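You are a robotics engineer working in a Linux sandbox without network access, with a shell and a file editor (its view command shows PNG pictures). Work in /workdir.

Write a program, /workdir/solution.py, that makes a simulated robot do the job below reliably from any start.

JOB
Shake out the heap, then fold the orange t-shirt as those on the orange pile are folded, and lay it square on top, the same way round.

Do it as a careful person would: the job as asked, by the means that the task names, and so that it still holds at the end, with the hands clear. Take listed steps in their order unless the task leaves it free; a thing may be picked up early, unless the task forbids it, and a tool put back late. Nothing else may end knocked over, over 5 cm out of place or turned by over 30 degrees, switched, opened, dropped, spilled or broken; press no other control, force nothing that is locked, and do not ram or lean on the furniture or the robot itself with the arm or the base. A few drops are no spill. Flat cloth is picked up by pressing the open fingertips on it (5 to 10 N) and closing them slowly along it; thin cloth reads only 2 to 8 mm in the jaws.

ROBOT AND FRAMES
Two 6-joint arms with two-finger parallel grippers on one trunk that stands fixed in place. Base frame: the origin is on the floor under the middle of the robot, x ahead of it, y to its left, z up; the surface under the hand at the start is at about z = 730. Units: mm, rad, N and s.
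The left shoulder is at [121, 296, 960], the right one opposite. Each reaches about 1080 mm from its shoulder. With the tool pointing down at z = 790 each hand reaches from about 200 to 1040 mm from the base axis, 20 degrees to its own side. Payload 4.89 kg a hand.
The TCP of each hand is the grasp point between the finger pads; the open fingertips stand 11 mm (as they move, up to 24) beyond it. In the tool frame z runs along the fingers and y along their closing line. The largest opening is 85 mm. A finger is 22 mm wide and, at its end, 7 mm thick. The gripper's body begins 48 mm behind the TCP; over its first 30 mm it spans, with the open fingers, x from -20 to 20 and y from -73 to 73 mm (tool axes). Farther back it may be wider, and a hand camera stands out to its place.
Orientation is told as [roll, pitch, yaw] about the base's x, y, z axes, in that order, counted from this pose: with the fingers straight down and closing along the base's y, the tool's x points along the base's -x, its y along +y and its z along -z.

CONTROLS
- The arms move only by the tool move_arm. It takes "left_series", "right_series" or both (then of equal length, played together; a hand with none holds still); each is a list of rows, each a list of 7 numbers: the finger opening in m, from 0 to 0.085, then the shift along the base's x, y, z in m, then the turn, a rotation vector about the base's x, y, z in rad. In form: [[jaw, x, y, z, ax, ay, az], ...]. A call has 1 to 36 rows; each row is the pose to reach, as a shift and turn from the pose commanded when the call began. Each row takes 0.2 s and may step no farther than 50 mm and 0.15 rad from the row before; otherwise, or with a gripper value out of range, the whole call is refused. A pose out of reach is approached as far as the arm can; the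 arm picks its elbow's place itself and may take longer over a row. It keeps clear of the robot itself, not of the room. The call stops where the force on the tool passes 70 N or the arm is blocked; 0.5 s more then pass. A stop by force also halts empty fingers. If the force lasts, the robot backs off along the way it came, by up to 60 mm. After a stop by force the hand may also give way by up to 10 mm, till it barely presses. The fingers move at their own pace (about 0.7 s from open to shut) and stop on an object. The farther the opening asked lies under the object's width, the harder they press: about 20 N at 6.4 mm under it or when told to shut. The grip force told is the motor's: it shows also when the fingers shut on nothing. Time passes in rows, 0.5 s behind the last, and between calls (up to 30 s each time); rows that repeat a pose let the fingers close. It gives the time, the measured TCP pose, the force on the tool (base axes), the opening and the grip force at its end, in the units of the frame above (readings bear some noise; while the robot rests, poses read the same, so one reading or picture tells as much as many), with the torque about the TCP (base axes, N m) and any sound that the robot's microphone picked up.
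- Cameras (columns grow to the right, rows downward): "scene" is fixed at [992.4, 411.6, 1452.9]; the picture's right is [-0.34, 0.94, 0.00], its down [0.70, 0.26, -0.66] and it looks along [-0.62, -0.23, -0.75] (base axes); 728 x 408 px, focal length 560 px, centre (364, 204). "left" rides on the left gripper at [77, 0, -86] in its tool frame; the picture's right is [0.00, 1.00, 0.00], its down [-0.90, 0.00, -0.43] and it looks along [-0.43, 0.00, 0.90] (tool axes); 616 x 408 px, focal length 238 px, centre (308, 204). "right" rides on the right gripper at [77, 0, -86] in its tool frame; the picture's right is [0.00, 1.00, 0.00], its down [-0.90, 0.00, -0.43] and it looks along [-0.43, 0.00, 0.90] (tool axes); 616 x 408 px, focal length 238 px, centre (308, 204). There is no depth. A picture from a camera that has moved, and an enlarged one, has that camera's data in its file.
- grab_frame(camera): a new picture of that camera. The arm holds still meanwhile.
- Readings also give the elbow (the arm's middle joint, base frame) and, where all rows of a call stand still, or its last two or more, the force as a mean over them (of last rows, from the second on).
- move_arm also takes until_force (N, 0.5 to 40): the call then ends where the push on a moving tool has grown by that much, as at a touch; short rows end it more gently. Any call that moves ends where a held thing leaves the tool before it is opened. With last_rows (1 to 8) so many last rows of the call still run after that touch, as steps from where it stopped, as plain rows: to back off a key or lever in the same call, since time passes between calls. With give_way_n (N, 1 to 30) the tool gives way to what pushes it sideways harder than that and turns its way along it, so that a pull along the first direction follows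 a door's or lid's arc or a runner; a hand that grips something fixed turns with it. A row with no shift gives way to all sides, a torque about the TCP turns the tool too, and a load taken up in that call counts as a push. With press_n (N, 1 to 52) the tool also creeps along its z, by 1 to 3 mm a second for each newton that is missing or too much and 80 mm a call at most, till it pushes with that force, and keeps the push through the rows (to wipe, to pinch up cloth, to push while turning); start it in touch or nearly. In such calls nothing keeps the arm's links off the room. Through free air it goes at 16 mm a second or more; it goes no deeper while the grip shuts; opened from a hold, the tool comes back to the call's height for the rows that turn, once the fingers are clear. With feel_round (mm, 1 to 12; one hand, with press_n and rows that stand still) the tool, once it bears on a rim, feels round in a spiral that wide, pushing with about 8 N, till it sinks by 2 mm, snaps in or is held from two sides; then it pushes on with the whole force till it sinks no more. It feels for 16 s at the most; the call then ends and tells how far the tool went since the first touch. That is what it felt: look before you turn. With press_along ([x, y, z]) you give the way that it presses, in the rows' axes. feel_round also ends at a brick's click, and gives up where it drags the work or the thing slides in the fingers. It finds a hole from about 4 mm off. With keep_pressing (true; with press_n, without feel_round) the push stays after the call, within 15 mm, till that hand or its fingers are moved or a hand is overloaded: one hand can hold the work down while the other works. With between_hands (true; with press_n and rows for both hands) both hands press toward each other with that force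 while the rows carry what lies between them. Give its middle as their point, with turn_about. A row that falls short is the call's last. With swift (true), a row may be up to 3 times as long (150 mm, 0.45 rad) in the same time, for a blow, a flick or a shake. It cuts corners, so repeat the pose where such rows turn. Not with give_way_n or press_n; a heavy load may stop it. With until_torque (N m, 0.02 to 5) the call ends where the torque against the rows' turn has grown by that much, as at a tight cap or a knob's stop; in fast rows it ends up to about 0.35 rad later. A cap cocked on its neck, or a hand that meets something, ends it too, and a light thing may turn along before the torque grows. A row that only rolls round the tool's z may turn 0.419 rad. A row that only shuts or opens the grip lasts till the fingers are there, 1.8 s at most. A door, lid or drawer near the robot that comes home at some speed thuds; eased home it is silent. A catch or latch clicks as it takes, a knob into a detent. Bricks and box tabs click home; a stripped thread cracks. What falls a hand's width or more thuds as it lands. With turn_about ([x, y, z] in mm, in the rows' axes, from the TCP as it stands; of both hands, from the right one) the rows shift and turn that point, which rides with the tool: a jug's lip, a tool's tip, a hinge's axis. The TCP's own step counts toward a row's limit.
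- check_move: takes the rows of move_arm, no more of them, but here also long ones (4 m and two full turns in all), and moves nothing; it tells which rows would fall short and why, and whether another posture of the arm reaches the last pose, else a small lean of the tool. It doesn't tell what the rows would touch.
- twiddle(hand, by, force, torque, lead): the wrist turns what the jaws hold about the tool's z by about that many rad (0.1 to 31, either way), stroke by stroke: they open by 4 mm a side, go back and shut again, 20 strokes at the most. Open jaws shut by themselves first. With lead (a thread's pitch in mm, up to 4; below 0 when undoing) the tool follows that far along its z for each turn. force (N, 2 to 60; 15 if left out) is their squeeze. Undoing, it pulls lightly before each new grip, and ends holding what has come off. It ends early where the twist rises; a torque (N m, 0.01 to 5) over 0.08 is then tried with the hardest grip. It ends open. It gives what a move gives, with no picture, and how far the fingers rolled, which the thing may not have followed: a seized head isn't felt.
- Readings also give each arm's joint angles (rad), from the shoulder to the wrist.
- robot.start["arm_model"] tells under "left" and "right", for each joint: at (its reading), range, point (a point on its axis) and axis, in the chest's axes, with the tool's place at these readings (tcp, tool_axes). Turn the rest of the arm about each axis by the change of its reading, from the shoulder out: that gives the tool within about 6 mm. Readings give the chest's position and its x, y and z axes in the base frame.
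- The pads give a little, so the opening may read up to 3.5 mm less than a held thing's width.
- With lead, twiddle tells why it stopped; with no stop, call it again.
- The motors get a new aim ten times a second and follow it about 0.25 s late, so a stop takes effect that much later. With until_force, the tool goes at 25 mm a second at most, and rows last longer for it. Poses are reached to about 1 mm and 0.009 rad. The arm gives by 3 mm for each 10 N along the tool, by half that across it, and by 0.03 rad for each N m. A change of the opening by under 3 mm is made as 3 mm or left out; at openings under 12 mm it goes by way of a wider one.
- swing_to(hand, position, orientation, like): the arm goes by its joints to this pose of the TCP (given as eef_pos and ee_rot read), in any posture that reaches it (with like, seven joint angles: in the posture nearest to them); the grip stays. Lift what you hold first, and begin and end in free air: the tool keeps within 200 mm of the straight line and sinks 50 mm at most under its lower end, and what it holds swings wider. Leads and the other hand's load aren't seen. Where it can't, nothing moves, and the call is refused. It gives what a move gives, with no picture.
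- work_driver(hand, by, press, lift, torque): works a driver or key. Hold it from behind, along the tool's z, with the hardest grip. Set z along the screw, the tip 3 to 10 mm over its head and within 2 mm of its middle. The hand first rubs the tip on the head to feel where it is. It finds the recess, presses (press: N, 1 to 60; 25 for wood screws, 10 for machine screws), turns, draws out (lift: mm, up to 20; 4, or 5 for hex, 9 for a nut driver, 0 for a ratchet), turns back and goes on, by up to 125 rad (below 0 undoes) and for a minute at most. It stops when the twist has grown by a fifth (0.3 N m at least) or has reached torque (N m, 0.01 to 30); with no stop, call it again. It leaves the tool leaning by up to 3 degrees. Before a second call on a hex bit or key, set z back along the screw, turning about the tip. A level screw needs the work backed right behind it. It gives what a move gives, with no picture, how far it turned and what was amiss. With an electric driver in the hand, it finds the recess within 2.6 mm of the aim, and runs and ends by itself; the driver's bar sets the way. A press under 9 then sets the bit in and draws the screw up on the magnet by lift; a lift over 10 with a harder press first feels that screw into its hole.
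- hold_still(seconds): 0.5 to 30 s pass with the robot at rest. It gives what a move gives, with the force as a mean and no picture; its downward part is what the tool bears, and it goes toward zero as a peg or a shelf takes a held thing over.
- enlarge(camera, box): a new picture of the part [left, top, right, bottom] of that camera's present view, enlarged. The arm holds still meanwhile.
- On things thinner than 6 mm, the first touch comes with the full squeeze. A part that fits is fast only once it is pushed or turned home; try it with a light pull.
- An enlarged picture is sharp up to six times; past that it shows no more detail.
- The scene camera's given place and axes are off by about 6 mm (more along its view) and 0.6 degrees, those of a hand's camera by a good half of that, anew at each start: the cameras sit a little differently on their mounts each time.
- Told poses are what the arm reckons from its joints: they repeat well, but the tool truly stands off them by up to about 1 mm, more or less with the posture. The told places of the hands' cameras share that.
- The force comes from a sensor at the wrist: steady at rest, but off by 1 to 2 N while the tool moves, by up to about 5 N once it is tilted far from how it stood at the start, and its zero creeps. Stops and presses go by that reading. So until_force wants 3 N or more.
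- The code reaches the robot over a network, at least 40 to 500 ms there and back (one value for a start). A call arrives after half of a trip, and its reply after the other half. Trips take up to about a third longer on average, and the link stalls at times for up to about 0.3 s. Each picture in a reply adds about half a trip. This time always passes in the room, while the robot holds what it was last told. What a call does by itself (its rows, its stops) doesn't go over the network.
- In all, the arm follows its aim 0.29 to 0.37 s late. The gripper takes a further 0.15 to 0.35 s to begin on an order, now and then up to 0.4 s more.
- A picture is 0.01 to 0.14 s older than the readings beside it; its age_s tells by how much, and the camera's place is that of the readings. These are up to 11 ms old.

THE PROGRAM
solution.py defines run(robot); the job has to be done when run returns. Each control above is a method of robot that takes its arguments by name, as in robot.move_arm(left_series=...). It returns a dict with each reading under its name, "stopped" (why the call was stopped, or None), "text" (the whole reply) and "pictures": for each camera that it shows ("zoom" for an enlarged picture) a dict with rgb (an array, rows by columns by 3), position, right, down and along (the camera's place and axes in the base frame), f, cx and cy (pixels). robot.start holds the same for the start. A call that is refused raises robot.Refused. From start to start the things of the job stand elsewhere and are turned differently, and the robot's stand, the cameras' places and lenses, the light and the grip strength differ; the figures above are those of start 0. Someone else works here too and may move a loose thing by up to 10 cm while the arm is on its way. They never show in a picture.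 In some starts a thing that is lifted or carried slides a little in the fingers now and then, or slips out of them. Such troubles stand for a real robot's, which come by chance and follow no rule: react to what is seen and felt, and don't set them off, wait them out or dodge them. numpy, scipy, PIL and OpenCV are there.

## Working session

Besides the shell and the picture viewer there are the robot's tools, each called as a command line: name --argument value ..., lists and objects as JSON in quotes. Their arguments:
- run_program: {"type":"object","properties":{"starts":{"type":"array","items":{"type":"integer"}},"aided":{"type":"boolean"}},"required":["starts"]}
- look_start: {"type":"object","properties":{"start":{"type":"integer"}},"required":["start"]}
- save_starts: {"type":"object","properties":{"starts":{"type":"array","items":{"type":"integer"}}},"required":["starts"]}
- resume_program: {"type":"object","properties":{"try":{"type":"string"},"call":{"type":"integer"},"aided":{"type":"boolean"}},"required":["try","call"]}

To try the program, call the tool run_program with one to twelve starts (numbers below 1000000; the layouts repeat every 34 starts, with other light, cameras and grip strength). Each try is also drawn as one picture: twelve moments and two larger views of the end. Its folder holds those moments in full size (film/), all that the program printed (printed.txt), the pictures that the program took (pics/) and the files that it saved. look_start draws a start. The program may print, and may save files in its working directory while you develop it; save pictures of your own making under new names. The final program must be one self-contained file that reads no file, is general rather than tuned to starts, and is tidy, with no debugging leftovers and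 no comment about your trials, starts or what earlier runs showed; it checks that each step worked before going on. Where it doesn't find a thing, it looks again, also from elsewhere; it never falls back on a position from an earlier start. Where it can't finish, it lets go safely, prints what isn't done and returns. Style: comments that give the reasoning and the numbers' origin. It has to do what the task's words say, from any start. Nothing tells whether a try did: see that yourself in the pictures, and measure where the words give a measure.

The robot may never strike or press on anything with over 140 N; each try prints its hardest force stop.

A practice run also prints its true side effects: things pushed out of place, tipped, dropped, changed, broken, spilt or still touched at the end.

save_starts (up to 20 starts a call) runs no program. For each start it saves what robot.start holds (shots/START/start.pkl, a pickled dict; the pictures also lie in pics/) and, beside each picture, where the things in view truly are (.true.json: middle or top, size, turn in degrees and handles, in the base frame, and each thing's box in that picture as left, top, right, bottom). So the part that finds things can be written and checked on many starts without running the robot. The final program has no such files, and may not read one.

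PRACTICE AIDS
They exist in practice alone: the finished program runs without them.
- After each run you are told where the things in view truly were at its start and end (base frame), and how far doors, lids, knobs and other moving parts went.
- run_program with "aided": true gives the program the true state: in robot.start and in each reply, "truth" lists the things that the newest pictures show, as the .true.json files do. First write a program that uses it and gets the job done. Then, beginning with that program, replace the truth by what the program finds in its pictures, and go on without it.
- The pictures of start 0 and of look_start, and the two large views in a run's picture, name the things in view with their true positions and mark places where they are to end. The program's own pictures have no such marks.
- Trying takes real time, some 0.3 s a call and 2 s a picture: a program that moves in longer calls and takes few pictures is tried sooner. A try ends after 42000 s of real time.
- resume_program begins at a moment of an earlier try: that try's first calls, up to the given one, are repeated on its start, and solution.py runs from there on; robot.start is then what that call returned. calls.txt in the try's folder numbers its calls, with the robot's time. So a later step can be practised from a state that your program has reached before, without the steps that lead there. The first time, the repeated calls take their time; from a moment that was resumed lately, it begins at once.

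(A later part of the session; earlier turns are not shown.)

```bash
cd /workdir; ls; ls runs dev src; wc -l src/*; cat dev/build.sh; cat src/a_head.py src/b_arms.py
```

```text
__pycache__
dev
pics
runs
shots
solution.py
src
start0
view
dev:
base.py
build.sh
caps.py
caps2.py
common.py
e1.py
e2.py
e3.py
e4.py
e5.py
e6.py
e7.py
e8.py
fake.py
fake2.py
feas.py
lay.py
leaf.py
lib.py
mk.sh
mont.py
sheet.py
tile.py
tv.py
v1.py

runs:
003_start0
004_start1
004_start11
004_start12
004_start13
004_start17
004_start2
004_start25
004_start28
004_start32
004_start33
004_start6
004_start7
005_start0
005_start1
005_start10
005_start3
005_start5
005_start8
006_start0
006_start1
006_start10
006_start3
006_start8
006_start9
007_start0
008_start1
008_start10
008_start3
008_start9
009_start0
009_start10
009_start23
009_start25
009_start3
009_start9
010_start3
011_start9
012_start3
013_start3
syn

src:
a_head.py
b_arms.py
c_sight.py
d_job.py
   70 src/a_head.py
  272 src/b_arms.py
  147 src/c_sight.py
  456 src/d_job.py
  945 total
#!/bin/bash
cd /workdir
cat src/a_head.py src/b_arms.py src/c_sight.py src/d_job.py > solution.py
if [ "$1" = final ]; then grep -v '# DEV$' solution.py | sed -e :a -e '/^\n*$/{$d;N;ba' -e '}' > /tmp/s.py; cp /tmp/s.py solution.py; fi
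python3 -m py_compile solution.py && wc -l solution.py
"""Shake out the orange t-shirt, fold it like those on the pile and lay it on top.

1. Survey: the table's edges, the pile (place, turn, height) and the free lane to its left.
2. Shake out: a cloth that hangs from one point has a corner lowest, and one that hangs from two
   corners lays itself open when it is drawn down onto the table. That is repeated until the hem
   shows; hung from its hem, the shirt comes to lie flat, and it is laid with the print up.
3. Fold: lifted along one fold line, the shirt drops that side behind it and is laid on its face.
   The other side is folded over, then the hem is folded up to the collar.
4. Stack: the pack is lifted by its fold and drawn onto the pile with the print up.

Every step is checked in the jaws and in a picture; a spoilt fold is shaken out again.
Lengths are in mm, in the base frame; a height is counted from the table.
"""
import math
import pickle  # DEV
import time  # DEV
import traceback  # DEV
from collections import namedtuple

import cv2
import numpy as np
from scipy import ndimage
from scipy.spatial.transform import Rotation

HANDS = ("left", "right")
TABLE_Z = 730.0
UP = np.array([0.0, 0.0, 1.0])
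AHEAD, LEFT = np.array([1.0, 0.0]), np.array([0.0, 1.0])

# The shirt, as measured flat: hem to collar points, width of the body, collar's middle to sleeve tip.
SHIRT_LENGTH, SHIRT_WIDTH, SLEEVE_REACH = 427.0, 312.0, 238.0


class Setback(Exception):
    """A step did not work; the message tells what was seen or felt."""


def log(*a):  # DEV
    with open("log.txt", "a") as f:  # DEV
        print(*[np.round(x, 1).tolist() if isinstance(x, (np.ndarray, float)) else x for x in a], file=f)  # DEV
  # DEV
  # DEV
def unit(v):
    return np.asarray(v, float) / max(np.linalg.norm(v), 1e-9)


def distance(a, b):
    return np.linalg.norm(np.subtract(a, b), axis=-1)


def wrap(angle):
    return (angle + math.pi) % (2 * math.pi) - math.pi


def heading(v):
    return math.atan2(v[1], v[0])


def direction(angle):
    return np.array([math.cos(angle), math.sin(angle)])


def across(v):
    return np.array([-v[1], v[0]])


def above(xy, height):
    return np.array([xy[0], xy[1], TABLE_Z + height])


# ---------------------------------------------------------------- the arms' shape

# A pose is that of the shut fingertips, which stand TIP beyond the TCP; None means "as before".
Pose = namedtuple("Pose", "tip rot jaw", defaults=(None, None, None))
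TIP = 24.0
BASE = {"left": np.array([60.0, 420.0, 960.0]), "right": np.array([60.0, -420.0, 960.0])}


def tool(yaw, tilt=0.0):
    """A hand that points down, tilted about its closing line so that both fingertips stay level."""
    return Rotation.from_euler("yz", [-tilt, yaw])


def leant(rot, lean):
    """rot with the fingers swung toward the level vector lean, by its length in rad."""
    return Rotation.from_rotvec([lean[1], -lean[0], 0.0]) * rot


class Arm:
    """An arm as capsules, elbow up; the lengths are those of robot.start["arm_model"].

    The hands work as little as 140 mm apart, and the robot's own check lets grippers meet.
    """
    RADII = np.array([60, 60, 50, 55, 38, 40, 40, 40, 40, 20, 12, 20.0])
    GAPS = np.array([40, 40, 40, 48, 40, 40, 12, 12, 12, 12, 12, 12.0])  # the robot wants more room round its links

    def __init__(self, hand, tip, rot):
        ahead, closing, back = rot.as_matrix().T
        side = 1 if hand == "left" else -1
        shoulder = BASE[hand]
        wrist = tip + (242 + TIP) * back
        radius = max(distance(wrist[:2], shoulder[:2]), 135.0)
        self.heading = heading(wrist - shoulder) + side * math.asin(134 / radius)
        self.roll = wrap(heading(closing) - math.pi / 2 - self.heading)
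        forward = np.array([*direction(self.heading), 0.0])
        inward = side * np.array([forward[1], -forward[0], 0.0])
        offset = unit(np.cross(side * inward, back))
        knuckle = wrist + 100 * offset
        level, rise = (knuckle - shoulder) @ forward, knuckle[2] - shoulder[2]
        span = math.hypot(level, rise)
        pitch = math.atan2(rise, level) + math.acos(min(1.0, (425 ** 2 + span ** 2 - 392 ** 2) / (2 * 425 * span)))
        elbow = shoulder + 425 * (math.cos(pitch) * forward + math.sin(pitch) * UP)
        camera = tip - 77 * ahead + (86 + TIP) * back
        self.links = np.array([
            (shoulder - 100 * UP, shoulder + 20 * UP), (shoulder + 38 * inward, shoulder + 158 * inward),
            (shoulder + 138 * inward, elbow + 138 * inward), (elbow + 27 * inward, elbow + 147 * inward),
            (elbow + 7 * inward, knuckle - 127 * inward), (knuckle - 147 * inward, knuckle - 7 * inward),
            (knuckle + 10 * offset, knuckle - 110 * offset), (wrist + 20 * back, wrist - 100 * back),
            (wrist - 100 * back, tip + 124 * back), (tip + 99 * back - 35 * closing, tip + 99 * back + 35 * closing),
            (tip + 74 * back, tip + 14 * back), (camera, camera)])
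        # Under 0, the arm is stretched out, or its wrist is too near its own base.
        self.room = min(795 - span, radius - 195, self.gaps(self, slice(3))[:, 5:].min() - 45)

    def gaps(self, other, links=slice(None)):
        mine = self.links[links]
        points = mine[:, :1] + np.linspace(0, 1, 10)[:, None] * (mine[:, 1:] - mine[:, :1])
        along = other.links[:, 1] - other.links[:, 0]
        apart = points[:, :, None] - other.links[:, 0]
        share = np.clip((apart * along).sum(-1) / np.maximum((along * along).sum(-1), 1e-9), 0, 1)
        nearest = np.linalg.norm(apart - share[..., None] * along, axis=-1).min(1)
        return nearest - self.RADII[links, None] - self.RADII

    def clearance(self, other):
        return (self.gaps(other) - np.maximum.outer(self.GAPS, self.GAPS)).min()


def eased(poses, leans):
    """Leans (hand -> level vector, starting from those given) with which both arms can take their poses."""
    def arm(hand, lean):
        return Arm(hand, poses[hand].tip, leant(poses[hand].rot, lean))

    def strain(arms):
        return -sum(min(0.0, room) for room in (
            arms["left"].room, arms["right"].room, arms["left"].clearance(arms["right"])))

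    arms = {hand: arm(hand, leans.get(hand, (0, 0))) for hand in HANDS}
    least = strain(arms)
    while least > 0:
        trials = [(hand, lean + 0.08 * step) for hand, lean in leans.items() for step in (AHEAD, -AHEAD, LEFT, -LEFT)]
        trials = [(hand, lean, {**arms, hand: arm(hand, lean)}) for hand, lean in trials if np.linalg.norm(lean) < 1.2]
        strains = [strain(trial[2]) for trial in trials]
        if not trials or min(strains) > max(least - 1, 0):
            break
        hand, lean, arms = trials[int(np.argmin(strains))]
        leans, least = {**leans, hand: lean}, min(strains)
    return leans


def choose_grips(spots, closings, turn=0.0, slew=0.6):
    """For each hand the (yaw, tilt) that pinches most nearly upright and along the heading asked.

    The wrist must be left room to turn on by turn. Gives None if the spots can't be reached together.
    """
    usable = {}
    for hand, spot in spots.items():
        options = sorted(
            (2 * abs(off) + 2.5 * tilt ** 2 + 0.5 * abs(tilt) + 0.05 * abs(yaw), yaw, tilt)
            for off in np.arange(-slew, slew + 0.01, 0.2) for tilt in np.arange(-0.7, 0.71, 0.1)
            for yaw in (wrap(closings[hand] + off + math.pi / 2), wrap(closings[hand] + off - math.pi / 2)))
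        usable[hand] = []
        for cost, yaw, tilt in options:
            arm = Arm(hand, above(spot, 0), tool(yaw, tilt))
            if arm.room > -5 and max(abs(arm.roll), abs(arm.roll + turn)) < 2.5:
                usable[hand].append((cost, (yaw, tilt), arm))
            if len(usable[hand]) >= (30 if len(spots) > 1 else 1):
                break
    if len(spots) == 1:
        return {hand: found[0][1] for hand, found in usable.items() if found} or None
    pairs = sorted(((a, b) for a in usable["left"] for b in usable["right"]), key=lambda ab: ab[0][0] + ab[1][0])
    return next(({"left": a[1], "right": b[1]} for a, b in pairs if a[2].clearance(b[2]) > 3), None)


# ---------------------------------------------------------------- moving

def between(start, end, count):
    """count even steps from one set of poses (hand -> Pose) to another."""
    turns = {hand: (end[hand].rot * start[hand].rot.inv()).as_rotvec() for hand in end}
    return [{hand: Pose(start[hand].tip + share * (end[hand].tip - start[hand].tip),
                        Rotation.from_rotvec(share * turns[hand]) * start[hand].rot,
                        start[hand].jaw + share * (end[hand].jaw - start[hand].jaw)) for hand in end}
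            for share in np.arange(1, count + 1) / count]


def rows_needed(start, end, pace, turn):
    return max(1, *(math.ceil(max(distance(end[hand].tip, start[hand].tip) / pace,
                                  (end[hand].rot * start[hand].rot.inv()).magnitude() / turn) - 1e-6) for hand in end))


class Hands:
    """Moves the hands through poses in the base frame, and remembers what they were last told."""

    def __init__(self, robot):
        self.robot = robot
        self.reply = robot.start
        self.pose = {hand: self.measured(hand, min(85.0, self.reply[hand + "_opening"])) for hand in HANDS}
        self.calls = 0  # DEV

    def measured(self, hand, jaw):
        rot = Rotation.from_euler("xyz", self.reply[hand + "_ee_rot"])
        return Pose(np.array(self.reply[hand + "_eef_pos"]) - TIP * rot.apply(UP), rot, jaw)

    def holds(self, hand):
        """Two layers of the shirt read 1.5 mm in the shut jaws, empty jaws 0."""
        return self.pose[hand].jaw < 1 and self.reply[hand + "_opening"] > 0.6

    def play(self, rows, **options):
        """Sends rows (each hand -> Pose) as they are; raises Setback where the hands don't get there."""
        def tcp(pose):
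            return pose.tip + TIP * pose.rot.apply(UP)

        for first in range(0, len(rows), 36):
            chunk = rows[first:first + 36]
            series = {hand + "_series": [
                [float(v) for v in (row[hand].jaw / 1000, *(tcp(row[hand]) - tcp(self.pose[hand])) / 1000,
                                    *(row[hand].rot * self.pose[hand].rot.inv()).as_rotvec())]
                for row in chunk] for hand in chunk[0]}
            t, c = time.time(), self.reply["clock"]  # DEV
            self.reply = self.robot.move_arm(**series, **options)
            by_feel = "press_n" in options or "until_force" in options
            short = False
            for hand, aim in chunk[-1].items():
                got = self.measured(hand, aim.jaw)
                miss = distance(got.tip, aim.tip)
                self.pose[hand] = got if by_feel or self.reply["stopped"] or miss > 8 else aim
                short |= miss > 25
                if miss > 8 and not by_feel:  # DEV
                    log("   SHORT", hand, aim.tip, got.tip, self.reply["text"][-300:].replace("\n", "; "))  # DEV
            self.calls += 1  # DEV
            log("  call", self.calls, "t=%.1f dt=%.1f real %.0f" % (self.reply["clock"], self.reply["clock"] - c, time.time() - t), (self.reply["stopped"] or "")[:90], *["%s %s o=%.1f" % (h[0], self.measured(h, 0).tip.round().tolist(), self.reply[h + "_opening"]) for h in chunk[0]])  # DEV
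            if not by_feel and (short or self.reply["stopped"]):
                raise Setback(self.reply["stopped"] or "an arm fell short of its aim")

    def move(self, *steps, pace=45.0, **options):
        """Goes straight from step to step (hand -> Pose, and maybe "pace" in mm a row of 0.2 s).

        An empty step holds still for a row. The hands lean where reach or the other arm asks for it,
        but not open fingers near the table, which have to stay level.
        """
        hands = [hand for hand in HANDS if any(hand in step for step in steps)]
        swift = max(step.get("pace", pace) for step in steps) > 45
        turn = 0.4 if swift else 0.145  # rad a row; move_arm allows 0.45 and 0.15
        last = before = {hand: self.pose[hand] for hand in hands}
        rows, leans = [], {}
        for step in steps:
            aim = {hand: Pose(*(old if new is None else new for new, old in zip(step.get(hand, Pose()), last[hand])))
                   for hand in hands}
            for row in between(last, aim, rows_needed(last, aim, step.get("pace", pace), 0.85 * turn)):
                if any(distance(row[hand].tip, before[hand].tip) > 0.1 for hand in hands):
                    leans = eased({**self.pose, **row}, {
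                        hand: 0.8 * leans.get(hand, np.zeros(2)) for hand, pose in row.items()
                        if pose.jaw < 1 or pose.tip[2] > TABLE_Z + 45})
                row = {hand: pose._replace(rot=leant(pose.rot, leans.get(hand, (0, 0)))) for hand, pose in row.items()}
                rows += between(before, row, rows_needed(before, row, 140, turn))
                before = row
            last = aim
        self.play(rows, **(dict(options, swift=True) if swift else options))

    def way_to(self, aims):
        """Steps that take empty hands up and over to aims, turning by the side where the wrist has no stop."""
        half = {}
        for hand, aim in aims.items():
            now = self.pose[hand]
            start, end = Arm(hand, now.tip, now.rot), Arm(hand, aim.tip, aim.rot)
            tip = (now.tip + aim.tip) / 2
            half[hand] = Pose(above(tip, max(tip[2] - TABLE_Z, 150)),  # the bottles stand up to 115 high
                              tool((start.heading + start.roll + end.heading + end.roll) / 2))
        rise = {hand: Pose(above(pose.tip, 120)) for hand, pose in self.pose.items() if pose.tip[2] < TABLE_Z + 100}
        return [dict(step, pace=125) for step in (rise, half, aims) if step]

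    def pinch(self, spots, grips, jaw=40.0, thickness=4.0):
        """Presses the open fingers on the cloth at spots (hand -> xy) and shuts them; tries up to three times."""
        def over(hands, height, jaw):
            # Shutting lengthens the fingers, so the open ones touch 13 mm lower, along the tool's own axis.
            return {hand: Pose(above(spots[hand], thickness + 11 * abs(math.sin(grips[hand][1])))
                               + height * tool(*grips[hand]).apply(UP), tool(*grips[hand]), jaw) for hand in hands}

        self.move(*self.way_to(over(spots, 115, jaw)), over(spots, 30, jaw), over(spots, 6, jaw), pace=100)
        empty = list(spots)
        for attempt in range(3):
            if attempt:
                jaw += 10
                self.move(over(empty, 14, 0), over(empty, 14, jaw), over(empty, 6, jaw))
            self.play([{hand: self.pose[hand]._replace(jaw=opening) for hand in empty}
                       for opening in [jaw] * 4 + [0.0]], press_n=7)
            empty = [hand for hand in empty if not self.holds(hand)]
            if not empty:
                return
        raise Setback("the fingers shut on nothing")

    def carry(self, *steps, **options):
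        """Moves as move does, and makes sure that no hand has lost its cloth on the way."""
        holding = [hand for hand in HANDS if self.holds(hand)]
        self.move(*steps, **options)
        if not all(self.holds(hand) for hand in holding):
            raise Setback("the shirt slipped out of the fingers")

    def let_go(self, onward=np.zeros(2)):
        """Opens the shut hands and draws them on and up, so that they comb the pinched edge flat."""
        shut = {hand: pose for hand, pose in self.pose.items() if pose.jaw < 1}
        if shut:
            self.move({hand: Pose(jaw=30) for hand in shut},
                      {hand: Pose(pose.tip + [*(30 * onward), 4]) for hand, pose in shut.items()},
                      {hand: Pose(pose.tip + [*(50 * onward), 55]) for hand, pose in shut.items()}, pace=30)


class Span:
    """Both hands on a level line, holding cloth; it is moved and turned about its middle as one."""

    def __init__(self, hands, grips):
        left, right = (hands.pose[hand].tip[:2] for hand in HANDS)
        self.middle, self.gap, self.angle = (left + right) / 2, distance(left, right), heading(left - right)
        self.yaws = {hand: grips[hand][0] for hand in HANDS}

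    def at(self, middle, height, angle=math.pi / 2, lean=(0, 0)):
        """angle is the heading from the right hand to the left one."""
        turn = wrap(angle - self.angle)
        return {hand: Pose(above(middle + side * self.gap / 2 * direction(angle), height),
                           leant(tool(self.yaws[hand] + turn), lean)) for hand, side in zip(HANDS, (1, -1))}

    def hoist(self, middle, height, clear, angle=math.pi / 2):
        """Steps from where it was pinched to that place; it starts to turn at the height clear."""
        turn = wrap(angle - self.angle)
        return [self.at(self.middle, 40, self.angle), self.at(self.middle, clear, self.angle)] + [
            self.at(self.middle + share * (middle - self.middle), clear + min(1, 1.5 * share) * (height - clear),
                    self.angle + share * turn) for share in (0.25, 0.5, 0.75, 1)]


def shakes(pose_at, height, drop, count):
    """Steps that jerk a hanging cloth down and up; pose_at gives the hands' poses for a height."""
    return [{}] + [dict(pose_at(height - dip), pace=140) for dip in (drop, 0)] * count + [{}]
```

```bash
cd /workdir; cat src/c_sight.py
```

```text
# ---------------------------------------------------------------- seeing

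# Pictures are redrawn as seen from straight above, on a grid that covers all that the arms reach.
CELL = 2.0
GRID = np.stack(np.meshgrid(np.arange(150, 1100, CELL), np.arange(-360, 900, CELL), indexing="ij"), -1)
CAMERA_DOWN = tool(math.pi / 2, -0.44)  # a hand's camera is tilted by 0.44 rad toward the fingers
WIDE_BOX, CLOSE_BOX = [100, 0, 516, 276], [188, 70, 428, 229]  # above the fingers, which begin at row 235


def top_view(picture, height, image):
    """image (in the picture's pixels) on GRID, true for what lies at that height; 0 outside the picture."""
    rays = np.dstack([GRID, np.full(GRID.shape[:2], TABLE_Z + height)]) - picture["position"]
    scale = picture["f"] / np.maximum(rays @ picture["along"], 1.0)
    column = picture["cx"] - 0.5 + scale * (rays @ picture["right"])
    row = picture["cy"] - 0.5 + scale * (rays @ picture["down"])
    return cv2.remap(image, column.astype(np.float32), row.astype(np.float32), cv2.INTER_LINEAR)


def colours(picture, height):
    return np.moveaxis(top_view(picture, height, cv2.GaussianBlur(picture["rgb"], (0, 0), 0.8)).astype(float), -1, 0)


def is_orange(r, g, b):
    """By ratios, which hold in sun and shade: the cloth has about r : g : b = 10 : 5 : 2.5."""
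    return (r > 28) & (r - b > 0.42 * r) & (g - b > 0.10 * (r - b)) & (r - g > 0.2 * (r - b))


def patches(mask):
    """The mask's connected patches, the largest first, without threads and with their holes filled."""
    labels, count = ndimage.label(ndimage.binary_opening(mask, np.ones((4, 4))))
    sizes = np.bincount(labels.ravel())[1:]
    return [ndimage.binary_fill_holes(labels == k + 1) for k in np.argsort(-sizes)[:4] if sizes[k] * CELL ** 2 > 1500]


def table_edge(picture, axis, start):
    """Going down that axis of GRID from start, the first straight border that is not the mat's or a shirt's."""
    r, g, b = rgb = colours(picture, 0)
    ignored = ndimage.binary_dilation((g > 1.2 * r) | (r > 2.4 * b) & (r > 120) | (rgb.sum(0) == 0), iterations=4)
    level = np.log(rgb + 10)
    step = np.abs(np.roll(level, 2, axis + 1) - np.roll(level, -2, axis + 1)).max(0)
    along = GRID[..., 1 - axis]
    band = (abs(along - start[1 - axis]) < 260) & ~ignored
    share = ((step > 0.16) & band).sum(1 - axis) / np.maximum(band.sum(1 - axis), 60)
    places = GRID[..., axis].max(1 - axis)
    found = places[(share > 0.6) & (places < start[axis])]
    return found.max() - 3 if len(found) else None


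class Outline:
    """A patch of orange cloth: its points, its rim and the points of white print on it."""

    def __init__(self, mask, rgb):
        inner = ndimage.binary_erosion(mask, iterations=4)
        self.points = GRID[mask]
        self.rim = GRID[mask & ~ndimage.binary_erosion(mask)]
        self.print = GRID[inner & (rgb.min(0) > 0.68 * rgb.max(0))]
        self.area = len(self.points) * CELL ** 2
        self.face_up = len(self.print) * CELL ** 2 > 1200  # the whole print has 6000 mm2

    def extreme(self, toward):
        return self.rim[np.argmax(self.rim @ toward)]

    def outward(self, tip):
        return unit(tip - self.points[distance(self.points, tip) < 45].mean(0))

    def is_corner(self, tip):
        """A straight edge fills half of a circle round it, a square corner a quarter."""
        return (distance(self.points, tip) < 40).sum() * CELL ** 2 < 0.40 * math.pi * 40 ** 2

    def ends(self):
        hull = cv2.convexHull(self.rim.astype(np.float32))[:, 0].astype(float)
        spans = distance(hull[:, None], hull)
        return hull[list(np.unravel_index(spans.argmax(), spans.shape))]

    def box(self, toward):
        """The least rectangle round it: middle, the axis nearest to toward, length and width, share filled."""
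        middle, _, degrees = cv2.minAreaRect(self.rim.astype(np.float32))
        axis = max((direction(math.radians(degrees + 90 * k)) for k in range(4)), key=lambda a: a @ toward)
        length, width = np.ptp(self.rim @ axis) + CELL, np.ptp(self.rim @ across(axis)) + CELL
        return np.array(middle, float), axis, length, width, self.area / (length * width)

    def edge_at(self, point, toward):
        """Where the line through point along toward leaves the cloth."""
        offsets = self.points - point
        on_line = abs(offsets @ across(toward)) < 5
        if not on_line.any():
            raise Setback("the shirt is not where its outline leads one to expect")
        return point + toward * (offsets[on_line] @ toward).max()

    def hem(self):
        """The hem's two corners and the direction to the collar, if the hem lies open; else None.

        No other part of the shirt ends in a rectangle as wide as the body and 150 mm deep.
        """
        points, best, most = self.points[::3], None, 0.86
        for angle in np.arange(0, 2 * math.pi, 0.05):
            up = direction(angle)
            depth, side = points @ up - (self.rim @ up).min(), points @ across(up)
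            width = np.ptp(side[depth < 150])
            filled = 3 * CELL ** 2 * (depth < 150).sum() / (150 * max(width, 1))
            if abs(width - SHIRT_WIDTH) < 48 and filled > most:
                best, most = up, filled
        if best is None:
            return None
        end = self.rim[self.rim @ best < (self.rim @ best).min() + 150]
        return [end[np.argmax(end @ (side * across(best) - best))] for side in (1, -1)], best

    def collar(self, hem_middle, up):
        """Fits the line of collar and shoulders: the middle of the collar's points, its axis, the mean misfit."""
        sides = np.arange(-120, 121, 4)
        fits = []
        for turn in np.arange(-0.24, 0.25, 0.04):
            axis = direction(heading(up) + turn)
            origin = hem_middle + SHIRT_LENGTH * up
            bins = np.clip(np.round((self.rim - origin) @ across(axis) / 4).astype(int) + 50, 0, 100)
            skyline = np.full(101, -200.0)
            np.maximum.at(skyline, bins, (self.rim - origin) @ axis)
            for shift in range(-64, 65, 4):
                misses = skyline[(sides + shift) // 4 + 50] + shoulder_drop(sides)
                level = np.median(misses)
                fits.append((np.abs(misses - level).mean(), origin + shift * across(axis) + level * axis, axis))
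        misfit, middle, axis = min(fits, key=lambda fit: fit[0])
        return middle, axis, misfit


def shoulder_drop(side):
    """How far the shirt's top edge lies under the collar's points, which stand 48 mm from the middle."""
    return np.where(np.abs(side) < 48, 10 * (1 - (side / 48) ** 2), 0.5 * (np.abs(side) - 48))


class Pile(namedtuple("Pile", "middle axis length width height print_middle")):
    """The pile's outline; its axis points to the collar."""

    def hides(self, picture, height, margin):
        """The cells of a top view for that height which the pile covers, grown by margin."""
        corners = self.middle + np.array([
            i * (self.length / 2 + margin) * self.axis + j * (self.width / 2 + margin) * across(self.axis)
            for i in (1, -1) for j in (1, -1)])
        eye, rise = picture["position"][:2], picture["position"][2] - TABLE_Z
        seen = np.vstack([eye + (corners - eye) * (rise - height) / (rise - level) for level in (0, self.height)])
        cells = np.round((seen - GRID[0, 0]) / CELL)[:, ::-1].astype(np.int32)
        return cv2.fillConvexPoly(np.zeros(GRID.shape[:2], np.uint8), cv2.convexHull(cells), 1) > 0

    def left_edge(self):
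        return self.middle[1] + (self.length * abs(self.axis[1]) + self.width * abs(self.axis[0])) / 2
```

```bash
cd /workdir; head -c 29000 src/d_job.py
```

```text
# ---------------------------------------------------------------- the job

PARKED = Pose(np.array([350.0, -320.0, 980.0]), tool(0.5), 40)  # the right hand, out of the way and the view


class Job:
    def __init__(self, robot):
        self.robot = robot
        self.hands = Hands(robot)
        self.near = self.right = None  # the table's edges
        self.pile = None
        self.wall = None  # the y at which other things begin, left of the pile
        self.shots = 0  # DEV

    # ------------------------------------------------------------ looking

    def picture(self, xy, height, box):
        """An enlarged picture, straight down from the left hand's camera at that place."""
        tip = above(xy, height) - CAMERA_DOWN.apply([-77, 0, 86 + TIP])
        self.hands.move(*self.hands.way_to({"left": Pose(tip, CAMERA_DOWN, 85), "right": PARKED}))
        reply = self.robot.enlarge(camera="left", box=box)  # DEV
        self.hands.calls += 1  # DEV
        self.shots += 1  # DEV
        pickle.dump(dict(reply["pictures"]["zoom"], truth=reply.get("truth")), open("p%02d.pkl" % self.shots, "wb"))  # DEV
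        log("picture", self.shots, [(x["own_corners"], x["neck"], x["lies_open"], x["top_z"]) for x in (reply.get("truth") or []) if x["name"] == "orange t-shirt"])  # DEV
        return reply["pictures"]["zoom"]  # DEV
        return self.robot.enlarge(camera="left", box=box)["pictures"]["zoom"]

    def outlines(self, picture, height, without=None):
        """The patches of cloth over the table; the floor beyond its edges is nearly as orange."""
        rgb = colours(picture, height)
        eye, rise = picture["position"][:2], picture["position"][2] - TABLE_Z
        ground = eye + (GRID - eye) * rise / (rise - height)
        mask = is_orange(*rgb) & (ground[..., 0] > self.near + 2) & (ground[..., 1] > self.right + 2)
        if without is not None:
            mask &= ~without
        return [Outline(patch, rgb) for patch in patches(mask)]

    def survey(self):
        for y in (280, 80, 480):
            picture = self.picture((600, y), 680, WIDE_BOX)
            self.near = self.near or table_edge(picture, 0, (600, y - 100))
            self.right = table_edge(picture, 1, (600, y)) or GRID[0, 0, 1]
            found = self.near and self.find_pile(picture, 40)
            if found and self.measure_pile(found):
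                break
        else:
            raise Setback("the pile of folded shirts was not found")
        self.feel_pile()
        log("survey", self.near, self.right, self.pile, self.pile.left_edge())  # DEV

    def find_pile(self, picture, height):
        """Folded shirts make a well filled rectangle with the print nearer to the fold than to the collar."""
        for outline in self.outlines(picture, height):
            if outline.face_up:
                print_middle = outline.print.mean(0)
                middle, axis, length, width, filled = outline.box(unit(outline.points.mean(0) - print_middle))
                log("pile?", middle, axis, length, width, filled, print_middle)  # DEV
                if filled > 0.86 and 200 < length < 290 and 160 < width < 250:
                    return Pile(middle, axis, length, width, height, print_middle)
        return None

    def pile_picture(self, pile):
        # The box looks 60 px (a quarter of the distance) to the right of the camera's axis.
        return self.picture(pile.middle + 110 * LEFT, pile.height + 520, CLOSE_BOX)

    def measure_pile(self, guess):
        pile = self.find_pile(self.pile_picture(guess), guess.height)
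        self.pile = pile or self.pile
        return pile is not None

    def feel_pile(self):
        """The pile's height, by a touch: there is no depth in the pictures."""
        start = Pose(above(self.pile.middle, 125), tool(math.pi / 2), 0)
        self.hands.move(*self.hands.way_to({"left": start}))
        self.hands.move({"left": Pose(above(self.pile.middle, 10))}, pace=12, until_force=3.5)
        height = self.hands.pose["left"].tip[2] - TABLE_Z
        self.hands.move({"left": start._replace(jaw=40)})
        self.pile = self.pile._replace(height=height)

    def look(self, height=5.0):
        """The shirt's outline in the lane left of the pile, true for an edge at that height."""
        for shift in (0, 0, -200, 220):
            picture = self.picture((self.near + 330, self.pile.left_edge() + 385 + shift), 640, WIDE_BOX)
            if self.pile_has_moved(picture) and self.measure_pile(self.pile):
                self.wall = None
                continue
            self.wall = self.wall or self.find_wall(picture)
            found = self.outlines(picture, height, self.pile.hides(picture, height, 6))
            if found and found[0].area > 6000:
                log("look: area", found[0].area, "print", len(found[0].print) * 4, "wall", self.wall)  # DEV
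                return found[0]
        raise Setback("the shirt was not found on the table")

    def pile_has_moved(self, picture):
        r, g, b = rgb = colours(picture, self.pile.height)
        expected = self.pile._replace(height=0).hides(picture, 0, -14) & (rgb.sum(0) > 0)
        cloth = is_orange(r, g, b) | ndimage.binary_dilation(is_orange(r, g, b), iterations=12) & (r > 200)
        return (expected & ~cloth).sum() * CELL ** 2 > 2000

    def find_wall(self, picture):
        """Where the lane ends on the left: at what is much darker than the table, or blue."""
        r, g, b = rgb = colours(picture, 0)
        edge = self.pile.left_edge()
        searched = (abs(GRID[..., 0] - picture["position"][0]) < 250) & (GRID[..., 1] > edge + 400) & (rgb.sum(0) > 0)
        grey = np.median(rgb.max(0)[searched])
        thing = searched & ((rgb.max(0) < 0.3 * grey) & ~is_orange(r, g, b) | (b > 1.5 * r) & (b > 1.2 * g))
        return GRID[ndimage.binary_opening(thing, iterations=4)][:, 1].min(initial=edge + 520)

    # ------------------------------------------------------------ shaking out

    def shake_out(self):
        """Goes on till the shirt lies flat with the print up; gives its outline, hem corners and collar."""
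        pairs = None  # two-handed lays since the shirt last hung from one hand
        hem_lays = 0
        last = None
        for _ in range(16):
            shirt = self.look()
            hem = shirt.hem()
            try:
                if hem and hem_lays < 3:
                    corners, up = hem
                    collar, axis, misfit = shirt.collar(np.mean(corners, 0), up)
                    length = distance(collar, np.mean(corners, 0))
                    log("hem", corners[0], corners[1], "collar", collar, "misfit", misfit, "length", length, shirt.face_up)  # DEV
                    if shirt.face_up and misfit < 5 and length > SHIRT_LENGTH - 42 and distance(*corners) > SHIRT_WIDTH - 36:
                        if self.crease_grips(shirt, corners, collar, axis):
                            return shirt, corners, collar, axis
                    if self.lay_by_hem(shirt, corners, up):
                        last, pairs, hem_lays = "hem", None, hem_lays + 1
                        continue
                tips = self.two_corners(shirt, last, pairs)
                if tips is not None and self.lay_by_corners(shirt, tips):
                    last, pairs = "two", pairs + 1
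                    continue
                self.lay_by_one(shirt, last)
                last, pairs, hem_lays = "one", 0, 0
            except Setback as setback:
                print("While shaking out:", setback)
                log("SETBACK", setback)  # DEV
                last, pairs = ("one", 0) if self.put_down() else (None, None)
        raise Setback("the shirt could not be laid flat")

    @staticmethod
    def two_corners(shirt, last, pairs):
        """The two corners to take next, or None."""
        if last == "one":
            # Only corners are more than 440 mm apart: both sleeves, or a sleeve and the far hem corner.
            tips = shirt.ends()
            return tips if distance(*tips) > 440 else None
        if last != "two" or pairs > 2:
            return None
        # Laid by a sleeve and a hem corner, the other sleeve lies farthest, on the side of that hem corner.
        held = [shirt.extreme(side * LEFT - 0.6 * AHEAD) for side in (1, -1)]
        offsets = shirt.rim - np.mean(held, 0)
        far = shirt.rim[np.argmax(offsets[:, 0] + 0.25 * abs(offsets[:, 1]))]
        other = max(held, key=lambda tip: distance(tip, far))
        return [far, other] if shirt.is_corner(far) and distance(far, other) > 290 else None

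    def lay_by_one(self, shirt, last):
        """Lifts the shirt by a tip, shakes it and lays it out long."""
        middle = self.one_hand_way()[1] if last == "one" else shirt.points.mean(0)
        rim = shirt.rim[distance(shirt.rim, middle).argsort()[::-1]]
        while len(rim):
            outward = shirt.outward(rim[0])
            spots = {"left": rim[0] - 10 * outward}
            grips = choose_grips(spots, {"left": heading(outward)})
            if grips:
                log("ONE", spots)  # DEV
                self.hands.pinch(spots, grips)
                return self.lay_long("left")
            rim = rim[distance(rim, rim[0]) > 60]
        raise Setback("the shirt lies out of reach")

    def one_hand_way(self):
        """A diagonal of the lane: from before the pile's left edge to where only the left hand reaches."""
        start = np.array([max(self.near + 90, 330), self.pile.left_edge() + 20])
        return start, start + (390, 380)

    def lay_long(self, hand):
        start, end = self.one_hand_way()
        if hand == "right":
            end = start + (470, 100)
        now = self.hands.pose[hand]
        other = {"right": PARKED} if hand == "left" else {"left": Pose(above(start + (150, 420), 350))}
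        yaw = min((heading(end - start) + k * math.pi / 2 for k in (-1, 1)), key=lambda y: abs(Arm(hand, now.tip, now.rot).roll + Arm(hand, now.tip, now.rot).heading - y))

        def at(height):
            return {hand: Pose(above(start, height), tool(yaw))}

        # 620 mm lifts the longest diagonal (510) clear of the table, and of the pile.
        half = self.hands.way_to(at(620))[-2][hand]
        self.hands.carry({hand: Pose(now.tip + 60 * UP), "pace": 35},
                         {hand: half._replace(tip=above(half.tip, 420))}, {**at(620), **other},
                         *shakes(at, 620, 130, 2), {}, at(525), {hand: Pose(above(end, 14)), "pace": 70}, pace=90)
        self.hands.let_go()

    def take_two(self, spots, closings, jaw=40.0):
        """Pinches both spots, the left hand the one more to the left; gives their Span, or None if out of reach."""
        order = sorted(range(2), key=lambda k: 0.3 * spots[k][0] - spots[k][1])
        for order in (order, order[::-1]):
            places = {hand: spots[k] for hand, k in zip(HANDS, order)}
            turn = wrap(math.pi / 2 - heading(places["left"] - places["right"]))
            grips = abs(turn) < 2.0 and choose_grips(places, {hand: closings[k] for hand, k in zip(HANDS, order)}, turn)
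            if grips:
                self.hands.pinch(places, grips, jaw)
                return Span(self.hands, grips)
        return None

    def draw_down(self, span, end, way, hang, drag, shake_steps=()):
        """Lays what hangs from the span, moving along way (+-AHEAD); the part that lies is dragged smooth."""
        start = end - way * (hang + drag)
        lean = -0.45 * way  # the fingers trail, so that the pinched edge falls forward
        self.hands.carry(*shake_steps, span.at(start, hang + 40), {}, {}, pace=85)
        self.hands.carry(span.at(start + 10 * way, hang), span.at(end - (0.6 * drag + 25) * way, 45, lean=lean),
                         dict(span.at(end, 13, lean=lean), pace=30), pace=55)
        self.hands.let_go(way)

    def lay_by_corners(self, shirt, tips):
        """Hangs the shirt between two tips, drawn taut, shakes it and lays it down toward the robot."""
        outwards = [shirt.outward(tip) for tip in tips]
        log("TWO", tips[0], tips[1])  # DEV
        span = self.take_two([tip - 10 * out for tip, out in zip(tips, outwards)], [heading(out) for out in outwards])
        if span is None:
            return False
        hang, edge = 335, self.pile.left_edge()  # from the line of the sleeve tips down to the hem
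        middle = np.array([640.0, edge + 195])
        span.gap -= 15
        self.hands.carry(*span.hoist(middle, hang + 50, 150), {}, pace=90)
        left, right = (self.hands.pose[hand].tip for hand in HANDS)
        self.hands.carry({"right": Pose(right - [0, max(560 - span.gap, 10), 0])}, pace=10, until_force=3.5)
        span.gap = distance(left, self.hands.pose["right"].tip) - 16
        middle[1] = min(middle[1], self.wall - 40 - span.gap / 2)
        log("taut", span.gap)  # DEV
        end = np.array([max(self.near + 70, 345), middle[1]])
        self.draw_down(span, end, -AHEAD, hang, 40, [span.at(middle, hang + 50)] + shakes(
            lambda height: span.at(middle, height), hang + 50, 120, 2))
        return True

    def lay_by_hem(self, shirt, corners, up):
        """Hangs the shirt from its hem and lays it flat, drawn to the side that brings the print on top."""
        along = unit(corners[1] - corners[0])
        log("HEM")  # DEV
        span = self.take_two([corners[0] + 9 * along + 8 * up, corners[1] - 9 * along + 8 * up], [heading(along)] * 2, 38)
        if span is None:
            return False
        # What was on top faces the way that up points, as turned with the span; drawn away from it, it stays on top.
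        facing = direction(heading(up) + math.pi / 2 - span.angle)[0] * (1 if shirt.face_up else -1)
        edge = self.pile.left_edge()
        if facing < 0:
            way, end = AHEAD, np.array([max(self.near + 25, 320) + SHIRT_LENGTH, edge + 205])
        else:
            way, end = -AHEAD, np.array([max(self.near + 70, 380), edge + 230])
        hang = SHIRT_LENGTH - 5
        middle = np.array([np.clip(end[0] - way[0] * hang, 430, 660), end[1]])
        span.gap = min(span.gap + 6, SHIRT_WIDTH)
        self.draw_down(span, end, way, hang, 35, span.hoist(middle, hang + 60, 200) + shakes(
            lambda height: span.at(middle, height), hang + 60, 110, 2))
        return True

    def put_down(self):
        """After a setback: lays what is still held out in the lane and frees the hands; tells if there was any."""
        holding = [hand for hand in HANDS if self.hands.holds(hand)]
        try:
            idle = [hand for hand in HANDS if hand not in holding[:1]]
            self.hands.move({hand: Pose(jaw=40) for hand in idle}, {}, {})
            if holding:
                self.hands.move({hand: Pose(self.hands.pose[hand].tip + 40 * UP) for hand in HANDS})
                self.lay_long(holding[0])
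        except Setback:
            self.hands.let_go()
            return False
        return bool(holding)

    # ------------------------------------------------------------ folding

    def widths(self):
        """The folded width at the shoulders and at the hem.

        The pile's outline is about 10 mm wider than one of its shirts, as they don't lie exactly
        on each other. The hem's half ends up underneath and spreads when it hangs, so it is folded narrower.
        """
        return self.pile.width - 12, self.pile.width - 32

    def crease_grips(self, shirt, corners, collar, axis):
        """Spots and grips at both ends of the fold line on the table's right, if they can be reached."""
        shoulder_width, hem_width = self.widths()
        inner, outer = sorted(corners, key=lambda corner: -corner[1])
        along, side = unit(outer - inner), across(axis) * -np.sign(across(axis)[1])
        up = across(along) * np.sign(across(along) @ axis)
        spots = {"left": shirt.edge_at(collar + side * shoulder_width / 2, axis) - 13 * axis,
                 "right": shirt.edge_at((inner + outer) / 2 + along * hem_width / 2, -up) + 8 * up}
        turn = wrap(math.pi / 2 - heading(spots["left"] - spots["right"]))
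        grips = abs(axis[0]) > 0.8 and choose_grips(spots, {"left": heading(side), "right": heading(along)}, turn, 0.4)
        return (spots, grips) if grips else None

    def fold_first_side(self, shirt, corners, collar, axis):
        """Lifts the shirt along that line and lays it on its face, collar to the left; gives the way it was drawn."""
        spots, grips = self.crease_grips(shirt, corners, collar, axis)
        log("CREASE", spots, grips)  # DEV
        self.hands.pinch(spots, grips, 34)
        span = Span(self.hands, grips)
        span.gap += 8  # a slack line would hang in swags, which lie down as pleats
        way = AHEAD if axis[0] < 0 else -AHEAD  # where the print faces after the turn
        edge = self.pile.left_edge()
        end = np.array([700 if way[0] > 0 else 460, edge + np.clip(self.wall - edge - 430, 20, 34) + span.gap / 2])
        hang = SLEEVE_REACH + self.widths()[0] / 2
        middle = np.array([np.clip(end[0] - way[0] * hang, 430, 660), end[1]])
        self.draw_down(span, end, way, hang - 5, 70, span.hoist(middle, hang + 70, 150) + shakes(
            lambda height: span.at(middle, height), hang + 70, 70, 1))
        return way

    def fold_second_side(self, way):
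        """Folds the free side over by its sleeve and its hem corner, until nothing lies outside the fold line."""
        for attempt in range(3):
            shirt = self.look()
            ys = np.arange(shirt.rim[:, 1].min() + 50, shirt.rim[:, 1].max() - 60, 10)
            crease = np.array([shirt.edge_at(np.array([0.0, y]), way) for y in ys])
            if len(crease) < 25 or shirt.face_up:
                raise Setback("the shirt does not lie flat on its face")
            line = np.polyfit(ys, crease[:, 0], 1)
            up = unit([line[0], 1])
            free = across(up) * way[0]
            origin = np.array([np.polyval(line, ys[0]), ys[0]])
            along, side = (shirt.rim - origin) @ up, (shirt.rim - origin) @ free
            length, along = np.ptp(along), along - along.min()
            fold = np.interp(along, (0, length), self.widths()[::-1])
            log("side: length", length, "crease", side.min(), np.std(crease[:, 0] - np.polyval(line, ys)), "out hem", (side - fold)[along < 120].max(), "out sleeve", (side - fold)[along > 200].max())  # DEV
            if side.min() < -14 or length < SHIRT_LENGTH - 45:
                raise Setback("the first fold is not straight")
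            spots, ends = {}, {}
            for hand, part, lead, inset in (("right", along < 120, -1.0, 9 * up - 6 * free),
                                            ("left", along > 200, 0.0, -12 * up - 12 * free)):
                if (side - fold)[part].max() > 16:
                    k = np.argmax(np.where(part & (side - fold > 12), side + lead * along, -np.inf))
                    spots[hand] = shirt.edge_at(shirt.rim[k] + inset, free) - 9 * free
                    ends[hand] = spots[hand] - 2 * free * max((spots[hand] - origin) @ free - fold[k] - 4, 12)
            if not spots:
                return shirt
            grips = attempt < 2 and choose_grips(spots, dict.fromkeys(spots, heading(free)))
            if not grips:
                break
            log("SIDE", spots, ends)  # DEV
            self.hands.pinch(spots, grips, 36)
            self.hands.carry(*self.arch(spots, ends, 12, 0.42), {}, pace=32)
            self.hands.let_go(0.5 * -free)
        raise Setback("the second side stays unfolded")

    @staticmethod
    def arch(starts, ends, landing, rise):
        """Steps of a fold. Under a roof of up to 45 degrees the cloth hangs plumb and doesn't pull on what lies."""
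        return [{hand: Pose(above(start + share * (ends[hand] - start),
                                  4 + share * (landing - 4) + lift * rise * distance(start, ends[hand])))
                 for hand, start in starts.items()}
                for share, lift in ((0.1, 0.3), (0.4, 0.93), (0.6, 0.93), (0.9, 0.3), (1, 0))]

    def end_spots(self, shirt, middle, up, depth):
        """Spots at both corners of the end that up points away from, depth inside it, the far one first."""
        along, side = (shirt.points - middle) @ up, (shirt.points - middle) @ across(up)
        sides = np.percentile(side[abs(along - along.min() - 30) < 18], (1, 99)) + (15, -15)
        return [shirt.edge_at(middle + offset * across(up), -up) + depth * up for offset in sides]

    def fold_in_half(self, strip):
        """Folds the hem up to the collar."""
        middle, up, length, width, filled = strip.box(LEFT)
        spots = dict(zip(HANDS, self.end_spots(strip, middle, up, 12)))
        grips = choose_grips(spots, dict.fromkeys(HANDS, heading(up)), slew=0.4)
        log("HALF", length, width, filled, spots, grips)  # DEV
        if not grips:
            raise Setback("the hem lies out of reach")
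        self.hands.pinch(spots, grips, 40, 10)
        # The inner finger takes the cloth 32 mm from the hem and draws the strip back by 20 mm. The pack
        # is made 25 mm shorter than the pile's outline: it gains 15 when it is lifted by its fold.
        travel = 2 * (length - 32 - (self.pile.length - 25))
        starts = {hand: self.hands.pose[hand].tip[:2] for hand in HANDS}
        # Where the right hand would not reach the collar, the strip is first drawn toward it, over the pile.
        pull = next(pull for pull in range(0, 300, 10)
                    if distance(starts["right"] + (travel - pull) * up, BASE["right"][:2]) < 1010)
        steps = self.arch({hand: start - pull * up for hand, start in starts.items()},
                          {hand: start + (travel - pull) * up for hand, start in starts.items()}, 24, 0.42)
        if pull:
            clear = self.pile.height + 25
            steps[:1] = [{hand: Pose(above(start - shift * up, clear)) for hand, start in starts.items()}
                         for shift in (0, pull - 10)]
        log("travel", travel, "pull", pull)  # DEV
        self.hands.carry(*steps, {}, pace=38)
        self.hands.let_go(0.5 * up)

    # ------------------------------------------------------------ stacking

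    def stack(self):
        """Lifts the pack by both corners of its fold and draws it onto the pile from the collar's end."""
        self.measure_pile(self.pile)
        pack = self.look(14)
        pile = self.pile
        middle, up, length, width, filled = pack.box(LEFT)
        log("PACK", length, width, filled)  # DEV
        if length > pile.length + 12 or width > pile.width + 20 or filled < 0.8:
            raise Setback("the pack is not square")
        depth = np.clip(pile.length - 16 - length, 9, 40)  # a grip farther up the top layer lengthens the other
        spots = self.end_spots(pack, middle, up, depth)
        turn = wrap(heading(pile.axis) - heading(-up))
        spots = dict(zip(HANDS, spots if turn > 0 else spots[::-1]))
        grips = choose_grips(spots, dict.fromkeys(HANDS, heading(up)), turn, 0.2)
        if not grips:
            raise Setback("the pack lies out of reach")
        self.hands.pinch(spots, grips, 44, 20)
        span = Span(self.hands, grips)
        span.gap += 5
        angle = heading(across(pile.axis) * np.sign(pile.axis[0]))
        hang = length + depth + 5

        def at(along, height):
            return span.at(pile.middle + along * pile.axis, pile.height + height, angle, 0.4 * pile.axis)

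        # The collar first hangs behind the pile's edge and is drawn up over it, so that it can't curl under.
        beyond, end = pile.length / 2 + 30, 12 - pile.length / 2
        steps = span.hoist(pile.middle + beyond * pile.axis, pile.height + hang + 35, hang + 25, angle)
        self.hands.carry(*steps[:-1], at(beyond, hang + 35), {}, {}, pace=40)
        self.hands.carry(at(beyond, hang - 18), at(beyond - 50, hang - 25), at(end + 70, 110), at(end + 20, 35),
                         dict(at(end, 16), pace=15), {}, pace=30)
        self.hands.let_go(-pile.axis)

    def check_stack(self):
        """Raises Setback unless the shirt keeps within the pile's outline, its print where the pile's was."""
        pile = self.pile
        found = self.outlines(self.pile_picture(pile), pile.height + 12)
        if not found or not found[0].face_up:
            raise Setback("no print shows on the pile")
        offsets = found[0].rim - pile.middle
        overhang = [(offsets @ toward).max() - size / 2 for toward, size in (
            (pile.axis, pile.length), (-pile.axis, pile.length), (across(pile.axis), pile.width), (-across(pile.axis), pile.width))]
        shift = found[0].print.mean(0) - pile.print_middle
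        log("FINAL overhang far, near, left, right", np.array(overhang), "print shift", shift @ pile.axis, shift @ across(pile.axis), len(found[0].print) * 4)  # DEV
        pickle.dump(self.robot.grab_frame(camera="scene")["pictures"]["scene"], open("scene.pkl", "wb"))  # DEV


def run(robot):
    job = Job(robot)
    try:
        job.survey()
        if SURVEY_ONLY:  # DEV
            return job.look()  # DEV
        way = job.fold_first_side(*job.shake_out())
        job.fold_in_half(job.fold_second_side(way))
        job.stack()
        job.check_stack()
    except Setback as setback:
        log("SETBACK", setback)  # DEV
        job.hands.let_go()
        print("Not done:", setback)
    except Exception:  # DEV
        log(traceback.format_exc())  # DEV


SURVEY_ONLY = True  # DEV
```

```bash
cd /workdir; tail -c +29001 src/d_job.py
```

```text
(no output)
```

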